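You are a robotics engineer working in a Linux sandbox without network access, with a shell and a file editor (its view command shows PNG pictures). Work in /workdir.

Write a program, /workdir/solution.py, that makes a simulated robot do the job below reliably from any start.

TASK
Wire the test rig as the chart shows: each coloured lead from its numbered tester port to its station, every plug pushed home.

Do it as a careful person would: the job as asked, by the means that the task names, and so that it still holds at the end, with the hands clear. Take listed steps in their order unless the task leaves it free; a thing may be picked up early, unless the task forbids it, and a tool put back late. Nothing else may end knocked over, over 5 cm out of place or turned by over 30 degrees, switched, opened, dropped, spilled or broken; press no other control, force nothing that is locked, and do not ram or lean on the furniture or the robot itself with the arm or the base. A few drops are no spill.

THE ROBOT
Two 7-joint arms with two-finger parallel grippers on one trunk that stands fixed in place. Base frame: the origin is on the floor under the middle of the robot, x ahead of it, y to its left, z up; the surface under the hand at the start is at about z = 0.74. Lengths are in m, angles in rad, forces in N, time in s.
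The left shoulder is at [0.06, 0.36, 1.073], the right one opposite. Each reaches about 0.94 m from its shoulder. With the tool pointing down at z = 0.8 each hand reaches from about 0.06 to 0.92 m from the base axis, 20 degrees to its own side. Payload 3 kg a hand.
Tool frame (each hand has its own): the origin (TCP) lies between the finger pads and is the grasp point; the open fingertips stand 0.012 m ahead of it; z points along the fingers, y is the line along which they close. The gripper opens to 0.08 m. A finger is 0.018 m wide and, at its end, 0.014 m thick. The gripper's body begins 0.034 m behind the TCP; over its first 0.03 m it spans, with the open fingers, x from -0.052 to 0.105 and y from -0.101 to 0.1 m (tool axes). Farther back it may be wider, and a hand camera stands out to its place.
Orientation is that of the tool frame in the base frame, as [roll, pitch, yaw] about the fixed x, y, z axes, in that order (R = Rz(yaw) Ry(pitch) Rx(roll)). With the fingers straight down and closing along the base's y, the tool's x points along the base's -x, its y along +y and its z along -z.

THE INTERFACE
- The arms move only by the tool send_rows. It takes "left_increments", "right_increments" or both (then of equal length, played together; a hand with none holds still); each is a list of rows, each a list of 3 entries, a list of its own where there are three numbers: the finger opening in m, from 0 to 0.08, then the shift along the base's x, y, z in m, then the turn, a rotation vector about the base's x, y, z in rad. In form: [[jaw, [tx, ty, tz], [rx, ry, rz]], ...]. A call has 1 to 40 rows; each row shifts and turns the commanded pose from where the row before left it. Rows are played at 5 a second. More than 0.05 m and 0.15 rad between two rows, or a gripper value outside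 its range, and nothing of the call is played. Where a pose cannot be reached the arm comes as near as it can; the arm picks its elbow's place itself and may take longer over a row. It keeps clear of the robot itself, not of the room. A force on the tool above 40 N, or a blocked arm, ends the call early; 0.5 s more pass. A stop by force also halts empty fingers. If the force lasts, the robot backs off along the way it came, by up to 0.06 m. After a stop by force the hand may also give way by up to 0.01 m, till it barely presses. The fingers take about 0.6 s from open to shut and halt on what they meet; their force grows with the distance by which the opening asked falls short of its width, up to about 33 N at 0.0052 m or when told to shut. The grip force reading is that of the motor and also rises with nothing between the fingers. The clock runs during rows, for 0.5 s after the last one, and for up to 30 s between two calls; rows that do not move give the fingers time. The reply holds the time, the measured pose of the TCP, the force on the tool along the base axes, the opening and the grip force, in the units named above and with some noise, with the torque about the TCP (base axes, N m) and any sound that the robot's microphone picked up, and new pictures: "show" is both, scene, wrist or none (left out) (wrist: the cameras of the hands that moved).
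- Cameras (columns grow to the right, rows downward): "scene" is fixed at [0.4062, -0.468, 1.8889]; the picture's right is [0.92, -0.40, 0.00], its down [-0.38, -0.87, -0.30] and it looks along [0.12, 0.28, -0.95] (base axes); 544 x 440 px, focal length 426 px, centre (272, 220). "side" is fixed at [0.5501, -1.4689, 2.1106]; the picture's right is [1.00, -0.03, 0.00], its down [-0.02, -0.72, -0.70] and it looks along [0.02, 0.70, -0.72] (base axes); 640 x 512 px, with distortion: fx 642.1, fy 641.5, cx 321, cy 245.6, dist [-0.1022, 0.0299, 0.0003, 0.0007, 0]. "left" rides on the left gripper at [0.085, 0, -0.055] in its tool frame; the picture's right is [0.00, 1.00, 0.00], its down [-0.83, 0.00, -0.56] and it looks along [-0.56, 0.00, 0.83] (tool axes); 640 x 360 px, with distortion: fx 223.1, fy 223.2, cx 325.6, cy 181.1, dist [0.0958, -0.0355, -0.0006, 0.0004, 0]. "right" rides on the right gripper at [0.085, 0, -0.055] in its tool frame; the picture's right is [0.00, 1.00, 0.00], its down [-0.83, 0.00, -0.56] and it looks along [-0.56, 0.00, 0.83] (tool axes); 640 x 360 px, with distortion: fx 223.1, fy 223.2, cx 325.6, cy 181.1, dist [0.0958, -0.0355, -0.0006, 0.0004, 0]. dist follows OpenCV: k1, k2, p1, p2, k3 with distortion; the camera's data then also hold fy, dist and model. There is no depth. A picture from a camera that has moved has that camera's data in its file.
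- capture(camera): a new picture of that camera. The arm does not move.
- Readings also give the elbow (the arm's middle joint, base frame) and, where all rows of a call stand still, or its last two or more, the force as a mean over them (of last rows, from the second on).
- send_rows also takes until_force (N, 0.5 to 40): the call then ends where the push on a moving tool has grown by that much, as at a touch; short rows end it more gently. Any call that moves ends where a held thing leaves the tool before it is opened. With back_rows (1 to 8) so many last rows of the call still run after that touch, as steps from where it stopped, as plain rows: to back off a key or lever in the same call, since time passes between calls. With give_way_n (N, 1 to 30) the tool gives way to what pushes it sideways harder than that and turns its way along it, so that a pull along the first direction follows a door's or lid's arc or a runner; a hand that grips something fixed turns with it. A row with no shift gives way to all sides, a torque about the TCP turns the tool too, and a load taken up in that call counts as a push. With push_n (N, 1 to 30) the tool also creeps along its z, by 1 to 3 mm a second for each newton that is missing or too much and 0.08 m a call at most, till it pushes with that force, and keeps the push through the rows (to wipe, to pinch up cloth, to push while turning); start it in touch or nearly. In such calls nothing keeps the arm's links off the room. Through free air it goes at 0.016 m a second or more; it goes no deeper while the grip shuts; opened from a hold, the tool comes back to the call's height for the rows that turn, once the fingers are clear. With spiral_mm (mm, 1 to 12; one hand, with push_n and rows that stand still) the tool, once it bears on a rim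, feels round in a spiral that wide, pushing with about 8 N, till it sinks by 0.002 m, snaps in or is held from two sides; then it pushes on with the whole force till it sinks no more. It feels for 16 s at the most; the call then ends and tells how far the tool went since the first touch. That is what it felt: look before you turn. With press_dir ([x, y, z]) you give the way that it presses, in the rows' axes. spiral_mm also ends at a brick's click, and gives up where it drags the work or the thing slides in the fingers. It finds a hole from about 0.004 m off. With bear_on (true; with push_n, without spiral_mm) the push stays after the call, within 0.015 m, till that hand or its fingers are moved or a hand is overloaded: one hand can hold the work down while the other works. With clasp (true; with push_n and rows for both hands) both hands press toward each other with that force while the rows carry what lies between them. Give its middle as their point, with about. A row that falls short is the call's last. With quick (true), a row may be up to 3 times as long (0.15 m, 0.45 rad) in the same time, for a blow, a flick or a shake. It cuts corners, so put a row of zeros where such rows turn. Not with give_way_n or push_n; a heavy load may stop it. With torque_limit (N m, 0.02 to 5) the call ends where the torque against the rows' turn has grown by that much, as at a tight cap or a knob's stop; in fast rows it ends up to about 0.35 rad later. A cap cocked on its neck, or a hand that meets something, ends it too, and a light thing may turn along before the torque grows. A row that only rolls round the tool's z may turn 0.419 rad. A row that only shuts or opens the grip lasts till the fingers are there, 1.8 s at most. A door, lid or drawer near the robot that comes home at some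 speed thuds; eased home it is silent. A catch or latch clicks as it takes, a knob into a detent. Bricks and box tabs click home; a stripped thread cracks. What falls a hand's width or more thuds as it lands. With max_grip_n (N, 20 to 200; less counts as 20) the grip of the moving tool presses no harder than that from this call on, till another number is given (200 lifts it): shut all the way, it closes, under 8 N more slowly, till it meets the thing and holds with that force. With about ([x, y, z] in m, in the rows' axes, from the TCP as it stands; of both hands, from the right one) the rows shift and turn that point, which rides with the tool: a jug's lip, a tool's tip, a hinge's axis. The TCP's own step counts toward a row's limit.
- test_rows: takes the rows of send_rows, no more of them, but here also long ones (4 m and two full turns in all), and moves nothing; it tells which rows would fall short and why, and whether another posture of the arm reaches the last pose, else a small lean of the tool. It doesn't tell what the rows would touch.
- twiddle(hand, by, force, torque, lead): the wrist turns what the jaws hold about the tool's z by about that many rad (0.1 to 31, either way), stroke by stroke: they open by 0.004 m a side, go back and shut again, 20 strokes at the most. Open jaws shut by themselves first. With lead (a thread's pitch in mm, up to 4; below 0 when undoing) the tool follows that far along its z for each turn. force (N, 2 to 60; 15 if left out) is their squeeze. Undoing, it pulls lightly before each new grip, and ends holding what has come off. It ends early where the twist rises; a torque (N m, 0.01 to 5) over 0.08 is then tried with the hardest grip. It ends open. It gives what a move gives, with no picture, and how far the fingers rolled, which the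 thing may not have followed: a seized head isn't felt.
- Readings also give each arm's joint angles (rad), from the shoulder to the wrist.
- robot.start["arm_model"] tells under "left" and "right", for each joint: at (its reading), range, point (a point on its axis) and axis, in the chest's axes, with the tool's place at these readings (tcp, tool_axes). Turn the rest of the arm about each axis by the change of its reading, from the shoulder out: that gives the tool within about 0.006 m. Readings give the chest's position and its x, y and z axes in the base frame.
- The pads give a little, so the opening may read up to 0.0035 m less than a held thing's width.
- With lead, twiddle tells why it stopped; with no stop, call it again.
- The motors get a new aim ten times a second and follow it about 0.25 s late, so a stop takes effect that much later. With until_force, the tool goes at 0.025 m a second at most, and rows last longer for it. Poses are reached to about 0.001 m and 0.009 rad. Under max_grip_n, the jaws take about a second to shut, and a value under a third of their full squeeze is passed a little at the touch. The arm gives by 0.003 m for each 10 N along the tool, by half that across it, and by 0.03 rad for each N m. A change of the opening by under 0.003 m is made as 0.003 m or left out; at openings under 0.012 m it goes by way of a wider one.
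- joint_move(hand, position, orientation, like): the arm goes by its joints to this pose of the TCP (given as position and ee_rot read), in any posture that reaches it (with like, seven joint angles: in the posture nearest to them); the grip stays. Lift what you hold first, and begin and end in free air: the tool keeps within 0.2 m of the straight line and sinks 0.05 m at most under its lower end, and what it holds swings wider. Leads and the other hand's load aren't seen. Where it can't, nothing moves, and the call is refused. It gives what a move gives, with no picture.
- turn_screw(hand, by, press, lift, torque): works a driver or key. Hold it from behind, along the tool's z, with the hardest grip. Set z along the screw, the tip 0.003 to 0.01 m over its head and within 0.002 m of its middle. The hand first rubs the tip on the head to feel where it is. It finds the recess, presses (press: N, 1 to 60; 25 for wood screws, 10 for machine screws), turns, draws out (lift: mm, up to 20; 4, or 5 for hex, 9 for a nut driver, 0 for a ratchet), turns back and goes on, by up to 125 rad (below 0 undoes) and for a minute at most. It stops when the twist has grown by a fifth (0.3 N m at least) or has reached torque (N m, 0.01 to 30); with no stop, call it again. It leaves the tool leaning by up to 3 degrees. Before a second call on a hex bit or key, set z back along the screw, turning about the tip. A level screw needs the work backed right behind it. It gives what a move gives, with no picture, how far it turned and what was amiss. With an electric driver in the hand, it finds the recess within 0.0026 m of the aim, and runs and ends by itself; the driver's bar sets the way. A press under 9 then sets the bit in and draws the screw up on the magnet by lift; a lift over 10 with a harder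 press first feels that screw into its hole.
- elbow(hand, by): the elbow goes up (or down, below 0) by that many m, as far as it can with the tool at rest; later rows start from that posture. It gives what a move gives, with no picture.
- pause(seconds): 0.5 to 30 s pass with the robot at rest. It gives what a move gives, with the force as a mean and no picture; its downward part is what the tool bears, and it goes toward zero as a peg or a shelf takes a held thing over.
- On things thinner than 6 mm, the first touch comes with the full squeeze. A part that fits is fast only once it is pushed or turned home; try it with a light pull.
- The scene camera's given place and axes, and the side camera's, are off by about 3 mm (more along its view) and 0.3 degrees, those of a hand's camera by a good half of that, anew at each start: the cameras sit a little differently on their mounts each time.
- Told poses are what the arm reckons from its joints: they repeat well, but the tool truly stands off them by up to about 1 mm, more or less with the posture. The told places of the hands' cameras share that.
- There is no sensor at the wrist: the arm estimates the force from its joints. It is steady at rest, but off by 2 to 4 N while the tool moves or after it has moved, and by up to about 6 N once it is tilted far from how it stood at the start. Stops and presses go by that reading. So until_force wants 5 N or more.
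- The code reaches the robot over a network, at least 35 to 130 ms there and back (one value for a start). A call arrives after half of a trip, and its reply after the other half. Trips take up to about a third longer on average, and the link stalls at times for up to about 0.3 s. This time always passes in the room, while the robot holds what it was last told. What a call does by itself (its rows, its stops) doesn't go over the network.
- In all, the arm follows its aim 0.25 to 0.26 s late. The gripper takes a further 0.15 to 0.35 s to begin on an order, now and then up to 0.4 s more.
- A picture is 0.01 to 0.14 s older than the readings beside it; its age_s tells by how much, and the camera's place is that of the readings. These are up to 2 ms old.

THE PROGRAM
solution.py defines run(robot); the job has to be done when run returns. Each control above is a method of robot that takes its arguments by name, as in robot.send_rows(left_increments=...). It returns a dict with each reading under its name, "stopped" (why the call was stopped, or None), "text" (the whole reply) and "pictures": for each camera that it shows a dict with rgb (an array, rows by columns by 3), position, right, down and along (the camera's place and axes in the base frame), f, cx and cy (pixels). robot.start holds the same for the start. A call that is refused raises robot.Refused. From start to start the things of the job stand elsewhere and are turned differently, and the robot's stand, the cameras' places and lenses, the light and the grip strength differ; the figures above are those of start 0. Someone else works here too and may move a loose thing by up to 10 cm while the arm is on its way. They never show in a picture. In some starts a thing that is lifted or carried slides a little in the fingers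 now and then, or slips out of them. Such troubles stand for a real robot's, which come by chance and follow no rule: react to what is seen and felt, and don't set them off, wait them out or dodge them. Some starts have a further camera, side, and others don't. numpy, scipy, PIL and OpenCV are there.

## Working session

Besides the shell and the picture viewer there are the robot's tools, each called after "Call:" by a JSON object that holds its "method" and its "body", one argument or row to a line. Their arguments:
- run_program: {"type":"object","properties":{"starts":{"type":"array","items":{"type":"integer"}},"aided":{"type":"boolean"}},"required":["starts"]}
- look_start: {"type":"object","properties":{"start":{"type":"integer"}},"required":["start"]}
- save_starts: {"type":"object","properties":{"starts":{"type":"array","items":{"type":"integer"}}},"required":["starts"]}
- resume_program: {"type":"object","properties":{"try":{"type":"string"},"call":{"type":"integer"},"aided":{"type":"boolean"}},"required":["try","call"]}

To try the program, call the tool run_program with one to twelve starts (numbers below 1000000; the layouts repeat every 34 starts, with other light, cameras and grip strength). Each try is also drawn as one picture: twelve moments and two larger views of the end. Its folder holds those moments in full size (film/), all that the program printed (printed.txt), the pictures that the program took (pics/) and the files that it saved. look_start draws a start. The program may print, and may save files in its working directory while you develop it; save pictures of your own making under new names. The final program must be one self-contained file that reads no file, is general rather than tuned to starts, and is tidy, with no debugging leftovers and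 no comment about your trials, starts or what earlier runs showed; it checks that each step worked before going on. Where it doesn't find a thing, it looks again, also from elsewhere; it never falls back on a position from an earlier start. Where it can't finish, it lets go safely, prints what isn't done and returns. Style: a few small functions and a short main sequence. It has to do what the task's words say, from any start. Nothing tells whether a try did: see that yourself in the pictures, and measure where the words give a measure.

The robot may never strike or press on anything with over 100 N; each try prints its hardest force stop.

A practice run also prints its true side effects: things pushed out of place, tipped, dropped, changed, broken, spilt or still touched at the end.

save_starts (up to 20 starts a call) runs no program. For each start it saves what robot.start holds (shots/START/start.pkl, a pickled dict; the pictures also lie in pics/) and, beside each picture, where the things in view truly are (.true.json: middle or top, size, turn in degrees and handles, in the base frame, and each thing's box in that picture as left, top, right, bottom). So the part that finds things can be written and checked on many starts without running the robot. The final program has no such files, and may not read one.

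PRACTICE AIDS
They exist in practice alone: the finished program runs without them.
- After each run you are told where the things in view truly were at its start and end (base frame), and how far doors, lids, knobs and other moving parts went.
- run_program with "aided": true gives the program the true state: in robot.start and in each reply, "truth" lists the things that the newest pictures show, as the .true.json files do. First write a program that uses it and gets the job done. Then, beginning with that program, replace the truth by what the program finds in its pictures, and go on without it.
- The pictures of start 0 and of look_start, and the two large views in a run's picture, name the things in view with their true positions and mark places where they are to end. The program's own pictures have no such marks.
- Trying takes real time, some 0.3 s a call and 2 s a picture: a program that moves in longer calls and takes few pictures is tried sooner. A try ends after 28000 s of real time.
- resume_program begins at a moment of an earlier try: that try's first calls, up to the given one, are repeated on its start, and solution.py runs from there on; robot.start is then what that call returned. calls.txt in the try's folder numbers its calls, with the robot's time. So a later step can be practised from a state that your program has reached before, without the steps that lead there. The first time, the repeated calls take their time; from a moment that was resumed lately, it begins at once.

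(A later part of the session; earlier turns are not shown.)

Call:
{"method": "run_program", "body": {
  "starts": [228,311,332,443,418,436,356,426,380,450,435,458]
}}

```text
start 228: the program ran to its end; ended at 1656 s after 981 calls; force stops 0; side effects: none; picture: runs/044_start228/film.png
truly, at the start (base frame, m): red lead middle [0.496, -0.354, 0.743]; red plug middle [0.468, -0.164, 0.747], turned 14.0 degrees; red plug middle [0.523, -0.544, 0.747], turned -178.0 degrees; white lead middle [0.642, -0.5, 0.743]; white plug middle [0.636, -0.308, 0.747], turned 5.0 degrees; white plug middle [0.646, -0.692, 0.747], turned 173.0 degrees; blue lead middle [0.632, 0.068, 0.743]; blue plug middle [0.632, 0.26, 0.747], turned 7.0 degrees; blue plug middle [0.63, -0.124, 0.747], turned 168.0 degrees; green lead middle [0.749, -0.435, 0.749]; green plug middle [0.732, -0.25, 0.747], turned 177.0 degrees; green plug middle [0.736, -0.621, 0.747], turned -15.0 degrees; orange lead middle [0.755, -0.5, 0.748]; orange plug middle [0.76, -0.311, 0.747], turned -175.0 degrees; orange plug middle [0.735, -0.688, 0.747], turned -6.0 degrees; yellow lead middle [0.607, 0.141, 0.743]
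truly, at the end (base frame, m): red lead middle [0.664, 0.0, 0.758]; red plug middle [0.76, 0.07, 0.78], turned 121.0 degrees; red plug middle [0.76, -0.071, 0.78], turned -67.0 degrees; white lead middle [0.683, 0.015, 0.757]; white plug middle [0.76, 0.139, 0.78], turned 54.0 degrees; white plug middle [0.76, -0.11, 0.78], turned -92.0 degrees; blue lead middle [0.665, -0.071, 0.758]; blue plug middle [0.76, -0.15, 0.78], turned 92.0 degrees; blue plug middle [0.76, 0.0, 0.78], turned -75.0 degrees; green lead middle [0.685, -0.327, 0.761]; green plug middle [0.76, -0.45, 0.78], turned 92.0 degrees; green plug middle [0.76, -0.19, 0.78], turned 91.0 degrees; orange lead middle [0.265, -0.207, 0.623]; orange plug middle [0.326, -0.258, 0.747], turned -133.0 degrees; orange plug middle [0.261, -0.21, 0.437], turned 51.0 degrees; yellow lead middle [0.682, -0.397, 0.757]
Not done: the leads orange

start 311: the program ran to its end; ended at 1785 s after 1034 calls; force stops 0; side effects: none; picture: runs/044_start311/film.png
truly, at the start (base frame, m): red lead middle [0.425, -0.291, 0.743]; red plug middle [0.375, -0.106, 0.747], turned 21.0 degrees; red plug middle [0.474, -0.476, 0.747], turned -171.0 degrees; white lead middle [0.52, -0.357, 0.743]; white plug middle [0.484, -0.168, 0.747], turned 15.0 degrees; white plug middle [0.554, -0.546, 0.747], turned -178.0 degrees; blue lead middle [0.636, 0.231, 0.743]; blue plug middle [0.695, 0.414, 0.747], turned -11.0 degrees; blue plug middle [0.577, 0.049, 0.747], turned 150.0 degrees; green lead middle [0.571, -0.349, 0.743]; green plug middle [0.533, -0.161, 0.747], turned 15.0 degrees; green plug middle [0.606, -0.538, 0.747], turned -177.0 degrees; orange lead middle [0.676, -0.398, 0.743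]; orange plug middle [0.647, -0.209, 0.747], turned 12.0 degrees; orange plug middle [0.704, -0.588, 0.747], turned -179.0 degrees; yellow lead middle [0.425, 0.035, 0.743]
truly, at the end (base frame, m): red lead middle [0.614, 0.101, 0.757]; red plug middle [0.71, 0.17, 0.78], turned 70.0 degrees; red plug middle [0.71, 0.03, 0.78], turned -55.0 degrees; white lead middle [0.633, 0.116, 0.757]; white plug middle [0.71, 0.24, 0.78], turned 78.0 degrees; white plug middle [0.709, -0.01, 0.779], turned -114.0 degrees; blue lead middle [0.616, 0.029, 0.758]; blue plug middle [0.71, -0.05, 0.78], turned 88.0 degrees; blue plug middle [0.71, 0.1, 0.78], turned -120.0 degrees; green lead middle [0.635, -0.222, 0.761]; green plug middle [0.71, -0.09, 0.78], turned 102.0 degrees; green plug middle [0.71, -0.35, 0.78], turned 91.0 degrees; orange lead middle [0.614, -0.206, 0.76]; orange plug middle [0.71, -0.28, 0.78], turned -91.0 degrees; orange plug middle [0.71, -0.13, 0.781], turned -52.0 degrees; yellow lead middle [0.634, -0.297, 0.758]
All leads are wired as the chart shows.

start 332: the program ran to its end; ended at 1688 s after 985 calls; force stops 0; side effects: none; picture: runs/044_start332/film.png
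truly, at the start (base frame, m): red lead middle [0.411, -0.153, 0.743]; red plug middle [0.407, 0.039, 0.747], turned 145.0 degrees; red plug middle [0.413, -0.345, 0.747], turned 176.0 degrees; white lead middle [0.659, -0.389, 0.743]; white plug middle [0.667, -0.197, 0.747], turned 11.0 degrees; white plug middle [0.665, -0.581, 0.747], turned 169.0 degrees; blue lead middle [0.627, 0.282, 0.743]; blue plug middle [0.682, 0.465, 0.747], turned -10.0 degrees; blue plug middle [0.57, 0.099, 0.747], turned 151.0 degrees; green lead middle [0.6, -0.285, 0.743]; green plug middle [0.596, -0.094, 0.747], turned 5.0 degrees; green plug middle [0.603, -0.477, 0.747], turned 175.0 degrees; orange lead middle [0.642, -0.26, 0.743]; orange plug middle [0.673, -0.069, 0.747], turned 2.0 degrees; orange plug middle [0.661, -0.452, 0.747], turned -28.0 degrees; yellow lead middle [0.425, 0.087, 0.743]
truly, at the end (base frame, m): red lead middle [0.614, 0.149, 0.757]; red plug middle [0.71, 0.22, 0.78], turned -87.0 degrees; red plug middle [0.71, 0.08, 0.78], turned 23.0 degrees; white lead middle [0.63, 0.165, 0.763]; white plug middle [0.71, 0.29, 0.78], turned -92.0 degrees; white plug middle [0.71, 0.04, 0.78], turned -86.0 degrees; blue lead middle [0.615, 0.08, 0.758]; blue plug middle [0.71, 0.0, 0.78], turned 92.0 degrees; blue plug middle [0.71, 0.15, 0.78], turned 93.0 degrees; green lead middle [0.637, -0.173, 0.757]; green plug middle [0.71, -0.04, 0.78], turned -89.0 degrees; green plug middle [0.71, -0.3, 0.78], turned 108.0 degrees; orange lead middle [0.611, -0.164, 0.76]; orange plug middle [0.71, -0.23, 0.78], turned 92.0 degrees; orange plug middle [0.71, -0.08, 0.78], turned -56.0 degrees; yellow lead middle [0.634, -0.247, 0.758]
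All leads are wired as the chart shows.

start 443: the program ran to its end; ended at 1854 s after 1049 calls; force stops 0; side effects: none; picture: runs/044_start443/film.png
truly, at the start (base frame, m): red lead middle [0.527, -0.241, 0.743]; red plug middle [0.484, -0.055, 0.747], turned 19.0 degrees; red plug middle [0.57, -0.428, 0.747], turned -173.0 degrees; white lead middle [0.717, -0.203, 0.743]; white plug middle [0.706, -0.012, 0.747], turned 15.0 degrees; white plug middle [0.74, -0.394, 0.747], turned 174.0 degrees; blue lead middle [0.617, 0.15, 0.743]; blue plug middle [0.608, 0.341, 0.747], turned 9.0 degrees; blue plug middle [0.624, -0.042, 0.747], turned 170.0 degrees; green lead middle [0.646, -0.31, 0.743]; green plug middle [0.645, -0.119, 0.747], turned 4.0 degrees; green plug middle [0.646, -0.502, 0.747], turned 172.0 degrees; orange lead middle [0.729, -0.388, 0.744]; orange plug middle [0.724, -0.196, 0.747], turned 3.0 degrees; orange plug middle [0.741, -0.58, 0.747], turned 177.0 degrees; yellow lead middle [0.518, 0.124, 0.743]
truly, at the end (base frame, m): red lead middle [0.664, 0.101, 0.758]; red plug middle [0.76, 0.17, 0.78], turned -100.0 degrees; red plug middle [0.76, 0.03, 0.781], turned -75.0 degrees; white lead middle [0.685, 0.117, 0.757]; white plug middle [0.76, -0.01, 0.78], turned 89.0 degrees; white plug middle [0.76, 0.24, 0.78], turned 156.0 degrees; blue lead middle [0.666, 0.031, 0.758]; blue plug middle [0.76, -0.05, 0.78], turned 92.0 degrees; blue plug middle [0.76, 0.1, 0.78], turned 60.0 degrees; green lead middle [0.686, -0.221, 0.765]; green plug middle [0.759, -0.35, 0.781], turned 164.0 degrees; green plug middle [0.76, -0.09, 0.78], turned 89.0 degrees; orange lead middle [0.666, -0.2, 0.757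]; orange plug middle [0.76, -0.13, 0.78], turned -93.0 degrees; orange plug middle [0.759, -0.28, 0.781], turned -85.0 degrees; yellow lead middle [0.683, -0.296, 0.758]
All leads are wired as the chart shows.

start 418: the program ran to its end; ended at 1636 s after 1004 calls; force stops 0; side effects: none; picture: runs/044_start418/film.png
truly, at the start (base frame, m): red lead middle [0.468, -0.161, 0.743]; red plug middle [0.44, 0.029, 0.747], turned 14.0 degrees; red plug middle [0.526, -0.345, 0.747], turned -168.0 degrees; white lead middle [0.513, -0.234, 0.743]; white plug middle [0.468, -0.047, 0.747], turned 17.0 degrees; white plug middle [0.557, -0.42, 0.747], turned -172.0 degrees; blue lead middle [0.508, 0.137, 0.743]; blue plug middle [0.484, 0.328, 0.747], turned 14.0 degrees; blue plug middle [0.53, -0.053, 0.747], turned 175.0 degrees; green lead middle [0.583, -0.312, 0.743]; green plug middle [0.587, -0.121, 0.747], turned 2.0 degrees; green plug middle [0.578, -0.504, 0.747], turned 173.0 degrees; orange lead middle [0.633, -0.231, 0.743]; orange plug middle [0.58, -0.046, 0.747], turned 19.0 degrees; orange plug middle [0.684, -0.416, 0.747], turned -170.0 degrees; yellow lead middle [0.406, 0.088, 0.743]
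truly, at the end (base frame, m): red lead middle [0.617, 0.148, 0.755]; red plug middle [0.71, 0.22, 0.78], turned 179.0 degrees; red plug middle [0.71, 0.08, 0.78], turned -92.0 degrees; white lead middle [0.631, 0.166, 0.762]; white plug middle [0.71, 0.29, 0.78], turned 52.0 degrees; white plug middle [0.71, 0.04, 0.78], turned -85.0 degrees; blue lead middle [0.615, 0.077, 0.76]; blue plug middle [0.71, 0.0, 0.78], turned 103.0 degrees; blue plug middle [0.71, 0.15, 0.78], turned -93.0 degrees; green lead middle [0.637, -0.173, 0.762]; green plug middle [0.71, -0.3, 0.78], turned -91.0 degrees; green plug middle [0.71, -0.04, 0.78], turned 90.0 degrees; orange lead middle [0.616, -0.161, 0.755]; orange plug middle [0.71, -0.08, 0.78], turned -86.0 degrees; orange plug middle [0.71, -0.23, 0.78], turned -132.0 degrees; yellow lead middle [0.634, -0.249, 0.758]
All leads are wired as the chart shows.

start 436: the program ran to its end; ended at 2157 s after 1212 calls; force stops 0; side effects: none; picture: runs/044_start436/film.png
truly, at the start (base frame, m): red lead middle [0.457, -0.339, 0.743]; red plug middle [0.479, -0.149, 0.747], turned -1.0 degrees; red plug middle [0.434, -0.53, 0.747], turned 167.0 degrees; white lead middle [0.522, -0.336, 0.743]; white plug middle [0.566, -0.149, 0.747], turned -10.0 degrees; white plug middle [0.475, -0.522, 0.747], turned 158.0 degrees; blue lead middle [0.566, 0.145, 0.743]; blue plug middle [0.565, 0.337, 0.747], turned 7.0 degrees; blue plug middle [0.566, -0.046, 0.747], turned 168.0 degrees; green lead middle [0.68, -0.287, 0.743]; green plug middle [0.666, -0.096, 0.747], turned 8.0 degrees; green plug middle [0.692, -0.478, 0.747], turned 175.0 degrees; orange lead middle [0.616, -0.369, 0.743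]; orange plug middle [0.611, -0.177, 0.747], turned 5.0 degrees; orange plug middle [0.62, -0.56, 0.747], turned 174.0 degrees; yellow lead middle [0.468, 0.108, 0.743]
truly, at the end (base frame, m): red lead middle [0.614, 0.05, 0.758]; red plug middle [0.71, 0.12, 0.78], turned -143.0 degrees; red plug middle [0.71, -0.02, 0.78], turned -32.0 degrees; white lead middle [0.635, 0.067, 0.757]; white plug middle [0.71, -0.06, 0.78], turned 90.0 degrees; white plug middle [0.71, 0.19, 0.78], turned -80.0 degrees; blue lead middle [0.615, -0.02, 0.758]; blue plug middle [0.71, -0.1, 0.78], turned 93.0 degrees; blue plug middle [0.71, 0.05, 0.78], turned -91.0 degrees; green lead middle [0.635, -0.271, 0.764]; green plug middle [0.71, -0.4, 0.78], turned 90.0 degrees; green plug middle [0.71, -0.14, 0.78], turned 90.0 degrees; orange lead middle [0.615, -0.261, 0.757]; orange plug middle [0.71, -0.33, 0.78], turned -43.0 degrees; orange plug middle [0.71, -0.18, 0.78], turned 91.0 degrees; yellow lead middle [0.635, -0.347, 0.758]
All leads are wired as the chart shows.

start 356: the program ran to its end; ended at 1803 s after 1065 calls; force stops 0; side effects: none; picture: runs/044_start356/film.png
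truly, at the start (base frame, m): red lead middle [0.59, -0.407, 0.743]; red plug middle [0.557, -0.219, 0.747], turned 20.0 degrees; red plug middle [0.622, -0.597, 0.747], turned -175.0 degrees; white lead middle [0.557, -0.318, 0.745]; white plug middle [0.575, -0.127, 0.747], turned 172.0 degrees; white plug middle [0.531, -0.508, 0.747], turned -6.0 degrees; blue lead middle [0.567, 0.136, 0.743]; blue plug middle [0.526, 0.323, 0.747], turned 19.0 degrees; blue plug middle [0.607, -0.051, 0.747], turned -180.0 degrees; green lead middle [0.72, -0.274, 0.743]; green plug middle [0.719, -0.082, 0.747], turned 4.0 degrees; green plug middle [0.72, -0.466, 0.747], turned 172.0 degrees; orange lead middle [0.689, -0.347, 0.743]; orange plug middle [0.695, -0.156, 0.747], turned 1.0 degrees; orange plug middle [0.681, -0.539, 0.747], turned 170.0 degrees; yellow lead middle [0.649, 0.204, 0.744]
truly, at the end (base frame, m): red lead middle [0.664, 0.102, 0.759]; red plug middle [0.76, 0.03, 0.78], turned 119.0 degrees; red plug middle [0.76, 0.17, 0.78], turned -131.0 degrees; white lead middle [0.682, 0.115, 0.758]; white plug middle [0.76, 0.24, 0.78], turned -91.0 degrees; white plug middle [0.76, -0.01, 0.78], turned -91.0 degrees; blue lead middle [0.665, 0.03, 0.759]; blue plug middle [0.76, -0.05, 0.78], turned 92.0 degrees; blue plug middle [0.76, 0.1, 0.78], turned -84.0 degrees; green lead middle [0.689, -0.223, 0.757]; green plug middle [0.76, -0.35, 0.78], turned 89.0 degrees; green plug middle [0.76, -0.09, 0.78], turned 94.0 degrees; orange lead middle [0.665, -0.21, 0.757]; orange plug middle [0.76, -0.28, 0.78], turned 95.0 degrees; orange plug middle [0.76, -0.13, 0.78], turned 88.0 degrees; yellow lead middle [0.682, -0.296, 0.759]
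All leads are wired as the chart shows.

start 426: the program ran to its end; ended at 2059 s after 1151 calls; force stops 0; side effects: none; picture: runs/044_start426/film.png
truly, at the start (base frame, m): red lead middle [0.419, -0.318, 0.743]; red plug middle [0.471, -0.133, 0.747], turned -10.0 degrees; red plug middle [0.366, -0.502, 0.747], turned 158.0 degrees; white lead middle [0.555, -0.381, 0.743]; white plug middle [0.566, -0.189, 0.747], turned 0.0 degrees; white plug middle [0.542, -0.572, 0.747], turned 168.0 degrees; blue lead middle [0.633, 0.071, 0.744]; blue plug middle [0.689, 0.253, 0.747], turned -22.0 degrees; blue plug middle [0.586, -0.114, 0.747], turned -14.0 degrees; green lead middle [0.636, -0.306, 0.743]; green plug middle [0.657, -0.115, 0.747], turned -2.0 degrees; green plug middle [0.614, -0.496, 0.747], turned 165.0 degrees; orange lead middle [0.657, -0.436, 0.743]; orange plug middle [0.677, -0.246, 0.747], turned -3.0 degrees; orange plug middle [0.635, -0.627, 0.747], turned 166.0 degrees; yellow lead middle [0.651, 0.17, 0.745]
truly, at the end (base frame, m): red lead middle [0.619, 0.032, 0.757]; red plug middle [0.71, 0.12, 0.78], turned -102.0 degrees; red plug middle [0.71, -0.02, 0.78], turned 22.0 degrees; white lead middle [0.634, 0.065, 0.761]; white plug middle [0.71, -0.06, 0.78], turned 90.0 degrees; white plug middle [0.71, 0.189, 0.78], turned -154.0 degrees; blue lead middle [0.615, -0.028, 0.757]; blue plug middle [0.71, 0.05, 0.78], turned -125.0 degrees; blue plug middle [0.71, -0.1, 0.781], turned -84.0 degrees; green lead middle [0.637, -0.272, 0.763]; green plug middle [0.71, -0.4, 0.78], turned 89.0 degrees; green plug middle [0.71, -0.14, 0.78], turned 89.0 degrees; orange lead middle [0.621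, -0.232, 0.756]; orange plug middle [0.71, -0.18, 0.78], turned -90.0 degrees; orange plug middle [0.71, -0.33, 0.78], turned -91.0 degrees; yellow lead middle [0.63, -0.347, 0.764]
All leads are wired as the chart shows.

start 380: the program ran to its end; ended at 1871 s after 1078 calls; force stops 0; side effects: none; picture: runs/044_start380/film.png
truly, at the start (base frame, m): red lead middle [0.617, -0.469, 0.743]; red plug middle [0.625, -0.277, 0.747], turned 9.0 degrees; red plug middle [0.633, -0.661, 0.747], turned 173.0 degrees; white lead middle [0.622, -0.421, 0.746]; white plug middle [0.676, -0.237, 0.747], turned -13.0 degrees; white plug middle [0.584, -0.609, 0.747], turned 165.0 degrees; blue lead middle [0.526, 0.151, 0.743]; blue plug middle [0.47, 0.335, 0.747], turned 13.0 degrees; blue plug middle [0.58, -0.033, 0.747], turned -162.0 degrees; green lead middle [0.657, -0.253, 0.743]; green plug middle [0.693, -0.065, 0.747], turned -8.0 degrees; green plug middle [0.619, -0.441, 0.747], turned -7.0 degrees; orange lead middle [0.66, -0.328, 0.744]; orange plug middle [0.674, -0.136, 0.747], turned -172.0 degrees; orange plug middle [0.662, -0.519, 0.747], turned 177.0 degrees; yellow lead middle [0.518, 0.111, 0.744]
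truly, at the end (base frame, m): red lead middle [0.613, 0.103, 0.757]; red plug middle [0.71, 0.03, 0.78], turned -65.0 degrees; red plug middle [0.71, 0.17, 0.78], turned -89.0 degrees; white lead middle [0.631, 0.115, 0.762]; white plug middle [0.71, 0.24, 0.78], turned 87.0 degrees; white plug middle [0.71, -0.01, 0.78], turned 88.0 degrees; blue lead middle [0.615, 0.03, 0.758]; blue plug middle [0.71, -0.05, 0.78], turned 92.0 degrees; blue plug middle [0.71, 0.1, 0.78], turned -88.0 degrees; green lead middle [0.638, -0.223, 0.758]; green plug middle [0.71, -0.35, 0.78], turned 77.0 degrees; green plug middle [0.71, -0.09, 0.78], turned 91.0 degrees; orange lead middle [0.615, -0.21, 0.758]; orange plug middle [0.71, -0.28, 0.78], turned -88.0 degrees; orange plug middle [0.71, -0.13, 0.78], turned 91.0 degrees; yellow lead middle [0.634, -0.297, 0.758]
All leads are wired as the chart shows.

start 450: the program ran to its end; ended at 1816 s after 1052 calls; force stops 0; side effects: none; picture: runs/044_start450/film.png
truly, at the start (base frame, m): red lead middle [0.487, -0.289, 0.744]; red plug middle [0.456, -0.1, 0.747], turned 10.0 degrees; red plug middle [0.52, -0.477, 0.747], turned -170.0 degrees; white lead middle [0.491, -0.295, 0.743]; white plug middle [0.52, -0.105, 0.747], turned 144.0 degrees; white plug middle [0.459, -0.484, 0.747], turned 149.0 degrees; blue lead middle [0.652, 0.256, 0.743]; blue plug middle [0.644, 0.447, 0.747], turned 9.0 degrees; blue plug middle [0.659, 0.064, 0.747], turned 170.0 degrees; green lead middle [0.643, -0.248, 0.743]; green plug middle [0.687, -0.062, 0.747], turned -10.0 degrees; green plug middle [0.598, -0.434, 0.747], turned 162.0 degrees; orange lead middle [0.64, -0.279, 0.744];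 orange plug middle [0.587, -0.095, 0.747], turned 18.0 degrees; orange plug middle [0.69, -0.464, 0.747], turned -166.0 degrees; yellow lead middle [0.485, 0.183, 0.743]
truly, at the end (base frame, m): red lead middle [0.615, 0.102, 0.756]; red plug middle [0.71, 0.17, 0.78], turned 100.0 degrees; red plug middle [0.71, 0.03, 0.78], turned -32.0 degrees; white lead middle [0.634, 0.115, 0.756]; white plug middle [0.71, 0.24, 0.78], turned -108.0 degrees; white plug middle [0.71, -0.01, 0.78], turned -89.0 degrees; blue lead middle [0.615, 0.03, 0.758]; blue plug middle [0.71, -0.05, 0.78], turned 92.0 degrees; blue plug middle [0.71, 0.1, 0.78], turned -69.0 degrees; green lead middle [0.636, -0.222, 0.764]; green plug middle [0.71, -0.35, 0.78], turned 118.0 degrees; green plug middle [0.71, -0.09, 0.78], turned 91.0 degrees; orange lead middle [0.616, -0.21, 0.757]; orange plug middle [0.71, -0.28, 0.78], turned -149.0 degrees; orange plug middle [0.71, -0.13, 0.78], turned 91.0 degrees; yellow lead middle [0.633, -0.296, 0.758]
All leads are wired as the chart shows.

start 435: the program ran to its end; ended at 1742 s after 1006 calls; force stops 0; side effects: none; picture: runs/044_start435/film.png
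truly, at the start (base frame, m): red lead middle [0.477, -0.147, 0.743]; red plug middle [0.425, 0.038, 0.747], turned 21.0 degrees; red plug middle [0.528, -0.332, 0.747], turned -170.0 degrees; white lead middle [0.545, -0.271, 0.743]; white plug middle [0.535, -0.079, 0.747], turned 7.0 degrees; white plug middle [0.554, -0.462, 0.747], turned 174.0 degrees; blue lead middle [0.664, 0.259, 0.743]; blue plug middle [0.66, 0.451, 0.747], turned 8.0 degrees; blue plug middle [0.667, 0.068, 0.747], turned 169.0 degrees; green lead middle [0.705, -0.314, 0.743]; green plug middle [0.694, -0.122, 0.747], turned 7.0 degrees; green plug middle [0.715, -0.505, 0.747], turned 175.0 degrees; orange lead middle [0.602, -0.223, 0.743]; orange plug middle [0.576, -0.033, 0.747], turned 11.0 degrees; orange plug middle [0.627, -0.413, 0.747], turned -180.0 degrees; yellow lead middle [0.501, 0.18, 0.743]
truly, at the end (base frame, m): red lead middle [0.615, 0.204, 0.756]; red plug middle [0.71, 0.13, 0.78], turned 98.0 degrees; red plug middle [0.71, 0.27, 0.78], turned 37.0 degrees; white lead middle [0.631, 0.214, 0.761]; white plug middle [0.71, 0.34, 0.78], turned -33.0 degrees; white plug middle [0.71, 0.09, 0.78], turned -94.0 degrees; blue lead middle [0.614, 0.129, 0.761]; blue plug middle [0.71, 0.2, 0.781], turned -142.0 degrees; blue plug middle [0.71, 0.05, 0.78], turned 14.0 degrees; green lead middle [0.637, -0.122, 0.764]; green plug middle [0.71, -0.25, 0.78], turned -98.0 degrees; green plug middle [0.71, 0.01, 0.781], turned 23.0 degrees; orange lead middle [0.615, -0.108, 0.756]; orange plug middle [0.71, -0.03, 0.78], turned -93.0 degrees; orange plug middle [0.71, -0.18, 0.78], turned 3.0 degrees; yellow lead middle [0.633, -0.196, 0.758]
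All leads are wired as the chart shows.

start 458: the program ran to its end; ended at 1804 s after 1026 calls; force stops 0; side effects: none; picture: runs/044_start458/film.png
truly, at the start (base frame, m): red lead middle [0.59, -0.407, 0.743]; red plug middle [0.557, -0.218, 0.747], turned 20.0 degrees; red plug middle [0.622, -0.596, 0.747], turned -175.0 degrees; white lead middle [0.557, -0.317, 0.745]; white plug middle [0.575, -0.127, 0.747], turned 172.0 degrees; white plug middle [0.531, -0.508, 0.747], turned -6.0 degrees; blue lead middle [0.567, 0.136, 0.743]; blue plug middle [0.526, 0.324, 0.747], turned 19.0 degrees; blue plug middle [0.607, -0.051, 0.747], turned -180.0 degrees; green lead middle [0.72, -0.274, 0.743]; green plug middle [0.719, -0.082, 0.747], turned 4.0 degrees; green plug middle [0.72, -0.466, 0.747], turned 172.0 degrees; orange lead middle [0.689, -0.347, 0.743]; orange plug middle [0.695, -0.156, 0.747], turned 1.0 degrees; orange plug middle [0.681, -0.539, 0.747], turned 170.0 degrees; yellow lead middle [0.649, 0.204, 0.744]
truly, at the end (base frame, m): red lead middle [0.664, 0.101, 0.76]; red plug middle [0.76, 0.03, 0.78], turned -137.0 degrees; red plug middle [0.759, 0.17, 0.781], turned -15.0 degrees; white lead middle [0.681, 0.115, 0.757]; white plug middle [0.76, 0.24, 0.78], turned -87.0 degrees; white plug middle [0.76, -0.01, 0.779], turned -92.0 degrees; blue lead middle [0.665, 0.028, 0.759]; blue plug middle [0.76, -0.05, 0.78], turned 95.0 degrees; blue plug middle [0.76, 0.1, 0.78], turned -54.0 degrees; green lead middle [0.689, -0.224, 0.758]; green plug middle [0.76, -0.35, 0.78], turned -87.0 degrees; green plug middle [0.76, -0.09, 0.78], turned 88.0 degrees; orange lead middle [0.666, -0.21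, 0.758]; orange plug middle [0.76, -0.28, 0.78], turned 124.0 degrees; orange plug middle [0.76, -0.13, 0.78], turned 89.0 degrees; yellow lead middle [0.682, -0.296, 0.759]
All leads are wired as the chart shows.
```

```bash
cd /workdir; grep -E '^(MAP|PICK|PINCH|RAKE|PULL|LOWER|Trying|   !!)' runs/044_start228/out.txt | cut -c1-220 | head -100; ls runs/044_start228 | head -60; wc -l src/*.py
```

```text
MAP 0 t81 c52 | r(0.31,0.03) r(0.25,-0.35) o(0.04,-0.50) o(0.01,-0.12) y(0.17,0.52) y(0.17,0.14) g(0.04,-0.06) g(0.03,-0.43) b(0.14,0.45) b(0.14,0.07) p(0.14,-0.03) p(0.09,0.35) w(0.14,-0.12) w(0.13,-0.50)
PINCH right white [ 0.136 -0.119  0.013] 1.57 0.026
LOWER [ 0.36 -0.14] [0.36 0.2 ]
MAP 1 t145 c81 | r(0.31,0.02) r(0.25,-0.35) o(0.04,-0.50) o(0.01,-0.12) y(0.17,0.52) y(0.17,0.14) g(0.04,-0.06) g(0.03,-0.43) b(0.14,0.45) b(0.14,0.06) p(0.14,-0.03) p(0.09,0.35) w(0.36,0.20) w(0.35,-0.18)
PINCH left yellow [0.166 0.524 0.013] 1.57 0.026
LOWER [0.4  0.18] [ 0.4  -0.16]
MAP 2 t215 c110 | r(0.31,0.03) r(0.25,-0.35) o(0.04,-0.50) o(0.01,-0.12) y(0.41,0.22) y(0.40,-0.16) g(0.04,-0.06) g(0.04,-0.43) b(0.14,0.45) b(0.14,0.07) p(0.14,-0.03) p(0.09,0.35) w(0.35,-0.19) w(0.36,0.20)
PINCH left blue [0.142 0.45  0.013] 1.57 0.026
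LOWER [0.29 0.18] [0.29 0.52]
MAP 3 t286 c141 | r(0.31,0.03) r(0.25,-0.36) o(0.04,-0.50) o(0.01,-0.12) y(0.41,0.22) y(0.40,-0.16) g(0.04,-0.06) g(0.03,-0.43) b(0.29,0.52) b(0.28,0.14) p(0.14,-0.03) p(0.09,0.35) w(0.36,0.20) w(0.35,-0.18)
PINCH right purple [ 0.139 -0.034  0.013] -1.57 0.026
LOWER [ 0.32 -0.18] [ 0.32 -0.52]
MAP 4 t350 c170 | r(0.31,0.03) r(0.25,-0.35) o(0.04,-0.50) o(0.01,-0.12) y(0.41,0.22) y(0.40,-0.16) g(0.04,-0.06) g(0.03,-0.43) b(0.28,0.14) b(0.29,0.52) p(0.32,-0.52) p(0.31,-0.14) w(0.35,-0.19) w(0.36,0.20)
RAKE right rake [array([ 0.023, -0.381]), array([ 0.083, -0.381])]
MAP 5 t394 c190 | r(0.26,-0.36) r(0.31,0.03) o(0.18,-0.47) o(0.07,-0.20) y(0.41,0.22) y(0.40,-0.16) g(0.26,-0.43) g(0.06,-0.12) b(0.28,0.14) b(0.29,0.52) p(0.32,-0.52) p(0.31,-0.14) w(0.36,0.20) w(0.35,-0.19)
PINCH right orange [ 0.184 -0.474  0.013] -0.52 0.026
LOWER [ 0.38 -0.14] [ 0.38 -0.48]
MAP 6 t458 c219 | r(0.26,-0.36) r(0.31,0.03) o(0.38,-0.48) o(0.42,-0.11) y(0.41,0.22) y(0.40,-0.16) g(0.33,-0.15) g(0.42,-0.16) b(0.29,0.52) b(0.28,0.14) p(0.32,-0.52) p(0.31,-0.14) w(0.36,0.20) w(0.35,-0.19)
PICK left white [ 0.352 -0.186  0.007] -1.57
Trying anew: the arm fell short
MAP 7 t496 c243 | r(0.26,-0.36) r(0.31,0.03) o(0.42,-0.11) o(0.38,-0.48) y(0.41,0.22) y(0.40,-0.16) g(0.33,-0.15) g(0.42,-0.16) b(0.28,0.14) b(0.29,0.52) p(0.32,-0.52) p(0.31,-0.14) w(0.36,0.20) w(0.35,-0.19)
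PICK right purple [ 0.32  -0.52   0.007] -1.57
LOWER [ 0.203 -0.14 ] [ 0.06 -0.4 ]
MAP 8 t586 c300 | r(0.31,0.02) r(0.26,-0.36) o(0.38,-0.48) o(0.42,-0.11) y(0.41,0.22) y(0.40,-0.16) g(0.33,-0.15) g(0.42,-0.16) b(0.29,0.52) b(0.28,0.14) p(0.24,-0.13) w(0.36,0.20) w(0.35,-0.19)
PICK right purple [ 0.241 -0.128  0.007] 1.83
MAP 9 t660 c352 | r(0.31,0.03) r(0.26,-0.36) o(0.38,-0.48) o(0.42,-0.11) y(0.41,0.22) y(0.40,-0.16) g(0.33,-0.15) g(0.42,-0.16) b(0.29,0.52) b(0.28,0.14) w(0.36,0.20) w(0.35,-0.18)
PICK left white [0.36  0.201 0.007] 1.57
LOWER [0.203 0.07 ] [0.061 0.33 ]
MAP 10 t761 c410 | r(0.26,-0.36) r(0.31,0.03) o(0.39,-0.48) o(0.43,-0.11) y(0.41,0.22) y(0.40,-0.16) g(0.36,-0.06) g(0.42,-0.16) b(0.29,0.52) b(0.28,0.14) w(0.24,0.05)
PICK left white [0.238 0.051 0.007] -1.83
MAP 11 t834 c462 | r(0.26,-0.36) r(0.31,0.02) o(0.39,-0.48) o(0.43,-0.11) y(0.41,0.22) y(0.40,-0.16) g(0.36,-0.06) g(0.42,-0.16) b(0.28,0.14) b(0.29,0.52)
PICK right yellow [0.409 0.224 0.007] 1.57
LOWER [ 0.185 -0.056] [ 0.06 -0.33]
MAP 12 t968 c557 | r(0.31,0.03) r(0.26,-0.36) o(0.39,-0.48) o(0.43,-0.10) y(0.21,-0.04) g(0.37,-0.05) g(0.42,-0.16) b(0.28,0.14) b(0.29,0.52)
PICK right yellow [ 0.21  -0.037  0.007] 1.7
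MAP 13 t1039 c607 | r(0.31,0.02) r(0.26,-0.36) o(0.39,-0.48) o(0.43,-0.10) g(0.37,-0.05) g(0.42,-0.16) b(0.28,0.14) b(0.29,0.52)
PICK right green [ 0.367 -0.052  0.007] 0.78
LOWER [0.203 0.   ] [ 0.06 -0.26]
MAP 14 t1132 c664 | r(0.31,0.02) r(0.26,-0.36) g(0.23,0.00) b(0.29,0.52) b(0.28,0.14)
PICK right green [0.226 0.001 0.007] 2.75
MAP 15 t1207 c715 | r(0.26,-0.36) r(0.31,0.03) b(0.28,0.14) b(0.29,0.52)
PINCH right red [ 0.265 -0.356  0.013] -1.57 0.026
LOWER [ 0.36 -0.14] [0.36 0.2 ]
MAP 16 t1273 c746 | r(0.36,0.19) r(0.37,-0.19) b(0.29,0.52) b(0.28,0.14)
PICK left blue [0.28  0.138 0.007] -1.57
LOWER [ 0.267 -0.004] [0.06 0.19]
MAP 17 t1364 c799 | r(0.36,0.19) r(0.37,-0.19) b(0.31,-0.02)
PICK left blue [ 0.308 -0.015  0.007] -2.1
MAP 18 t1440 c851 | r(0.36,0.19) r(0.37,-0.19)
PICK left red [ 0.37  -0.189  0.007] -1.44
LOWER [0.253 0.048] [0.06 0.26]
MAP 19 t1539 c905 | r(0.28,0.03)
PICK left red [0.283 0.028 0.007] -1.83
MAP 20 t1616 c956 | 
MAP 21 t1634 c968 | 
MAP 22 t1653 c980 | 
calls.txt
film
film.png
log.pkl
map00.png
map01.png
map02.png
map03.png
map04.png
map05.png
map06.png
map07.png
map08.png
map09.png
map10.png
map11.png
map12.png
map13.png
map14.png
map15.png
map16.png
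map17.png
map18.png
map19.png
map20.png
map21.png
map22.png
out.txt
pics
printed.txt
solution.py
  115 src/a_cam.py
   95 src/b_rig.py
  133 src/c_leads.py
  127 src/d_arm.py
  107 src/e_survey.py
   53 src/f_fit.py
  259 src/g_hands.py
  249 src/h_plan.py
   61 src/z_main.py
 1199 total
```

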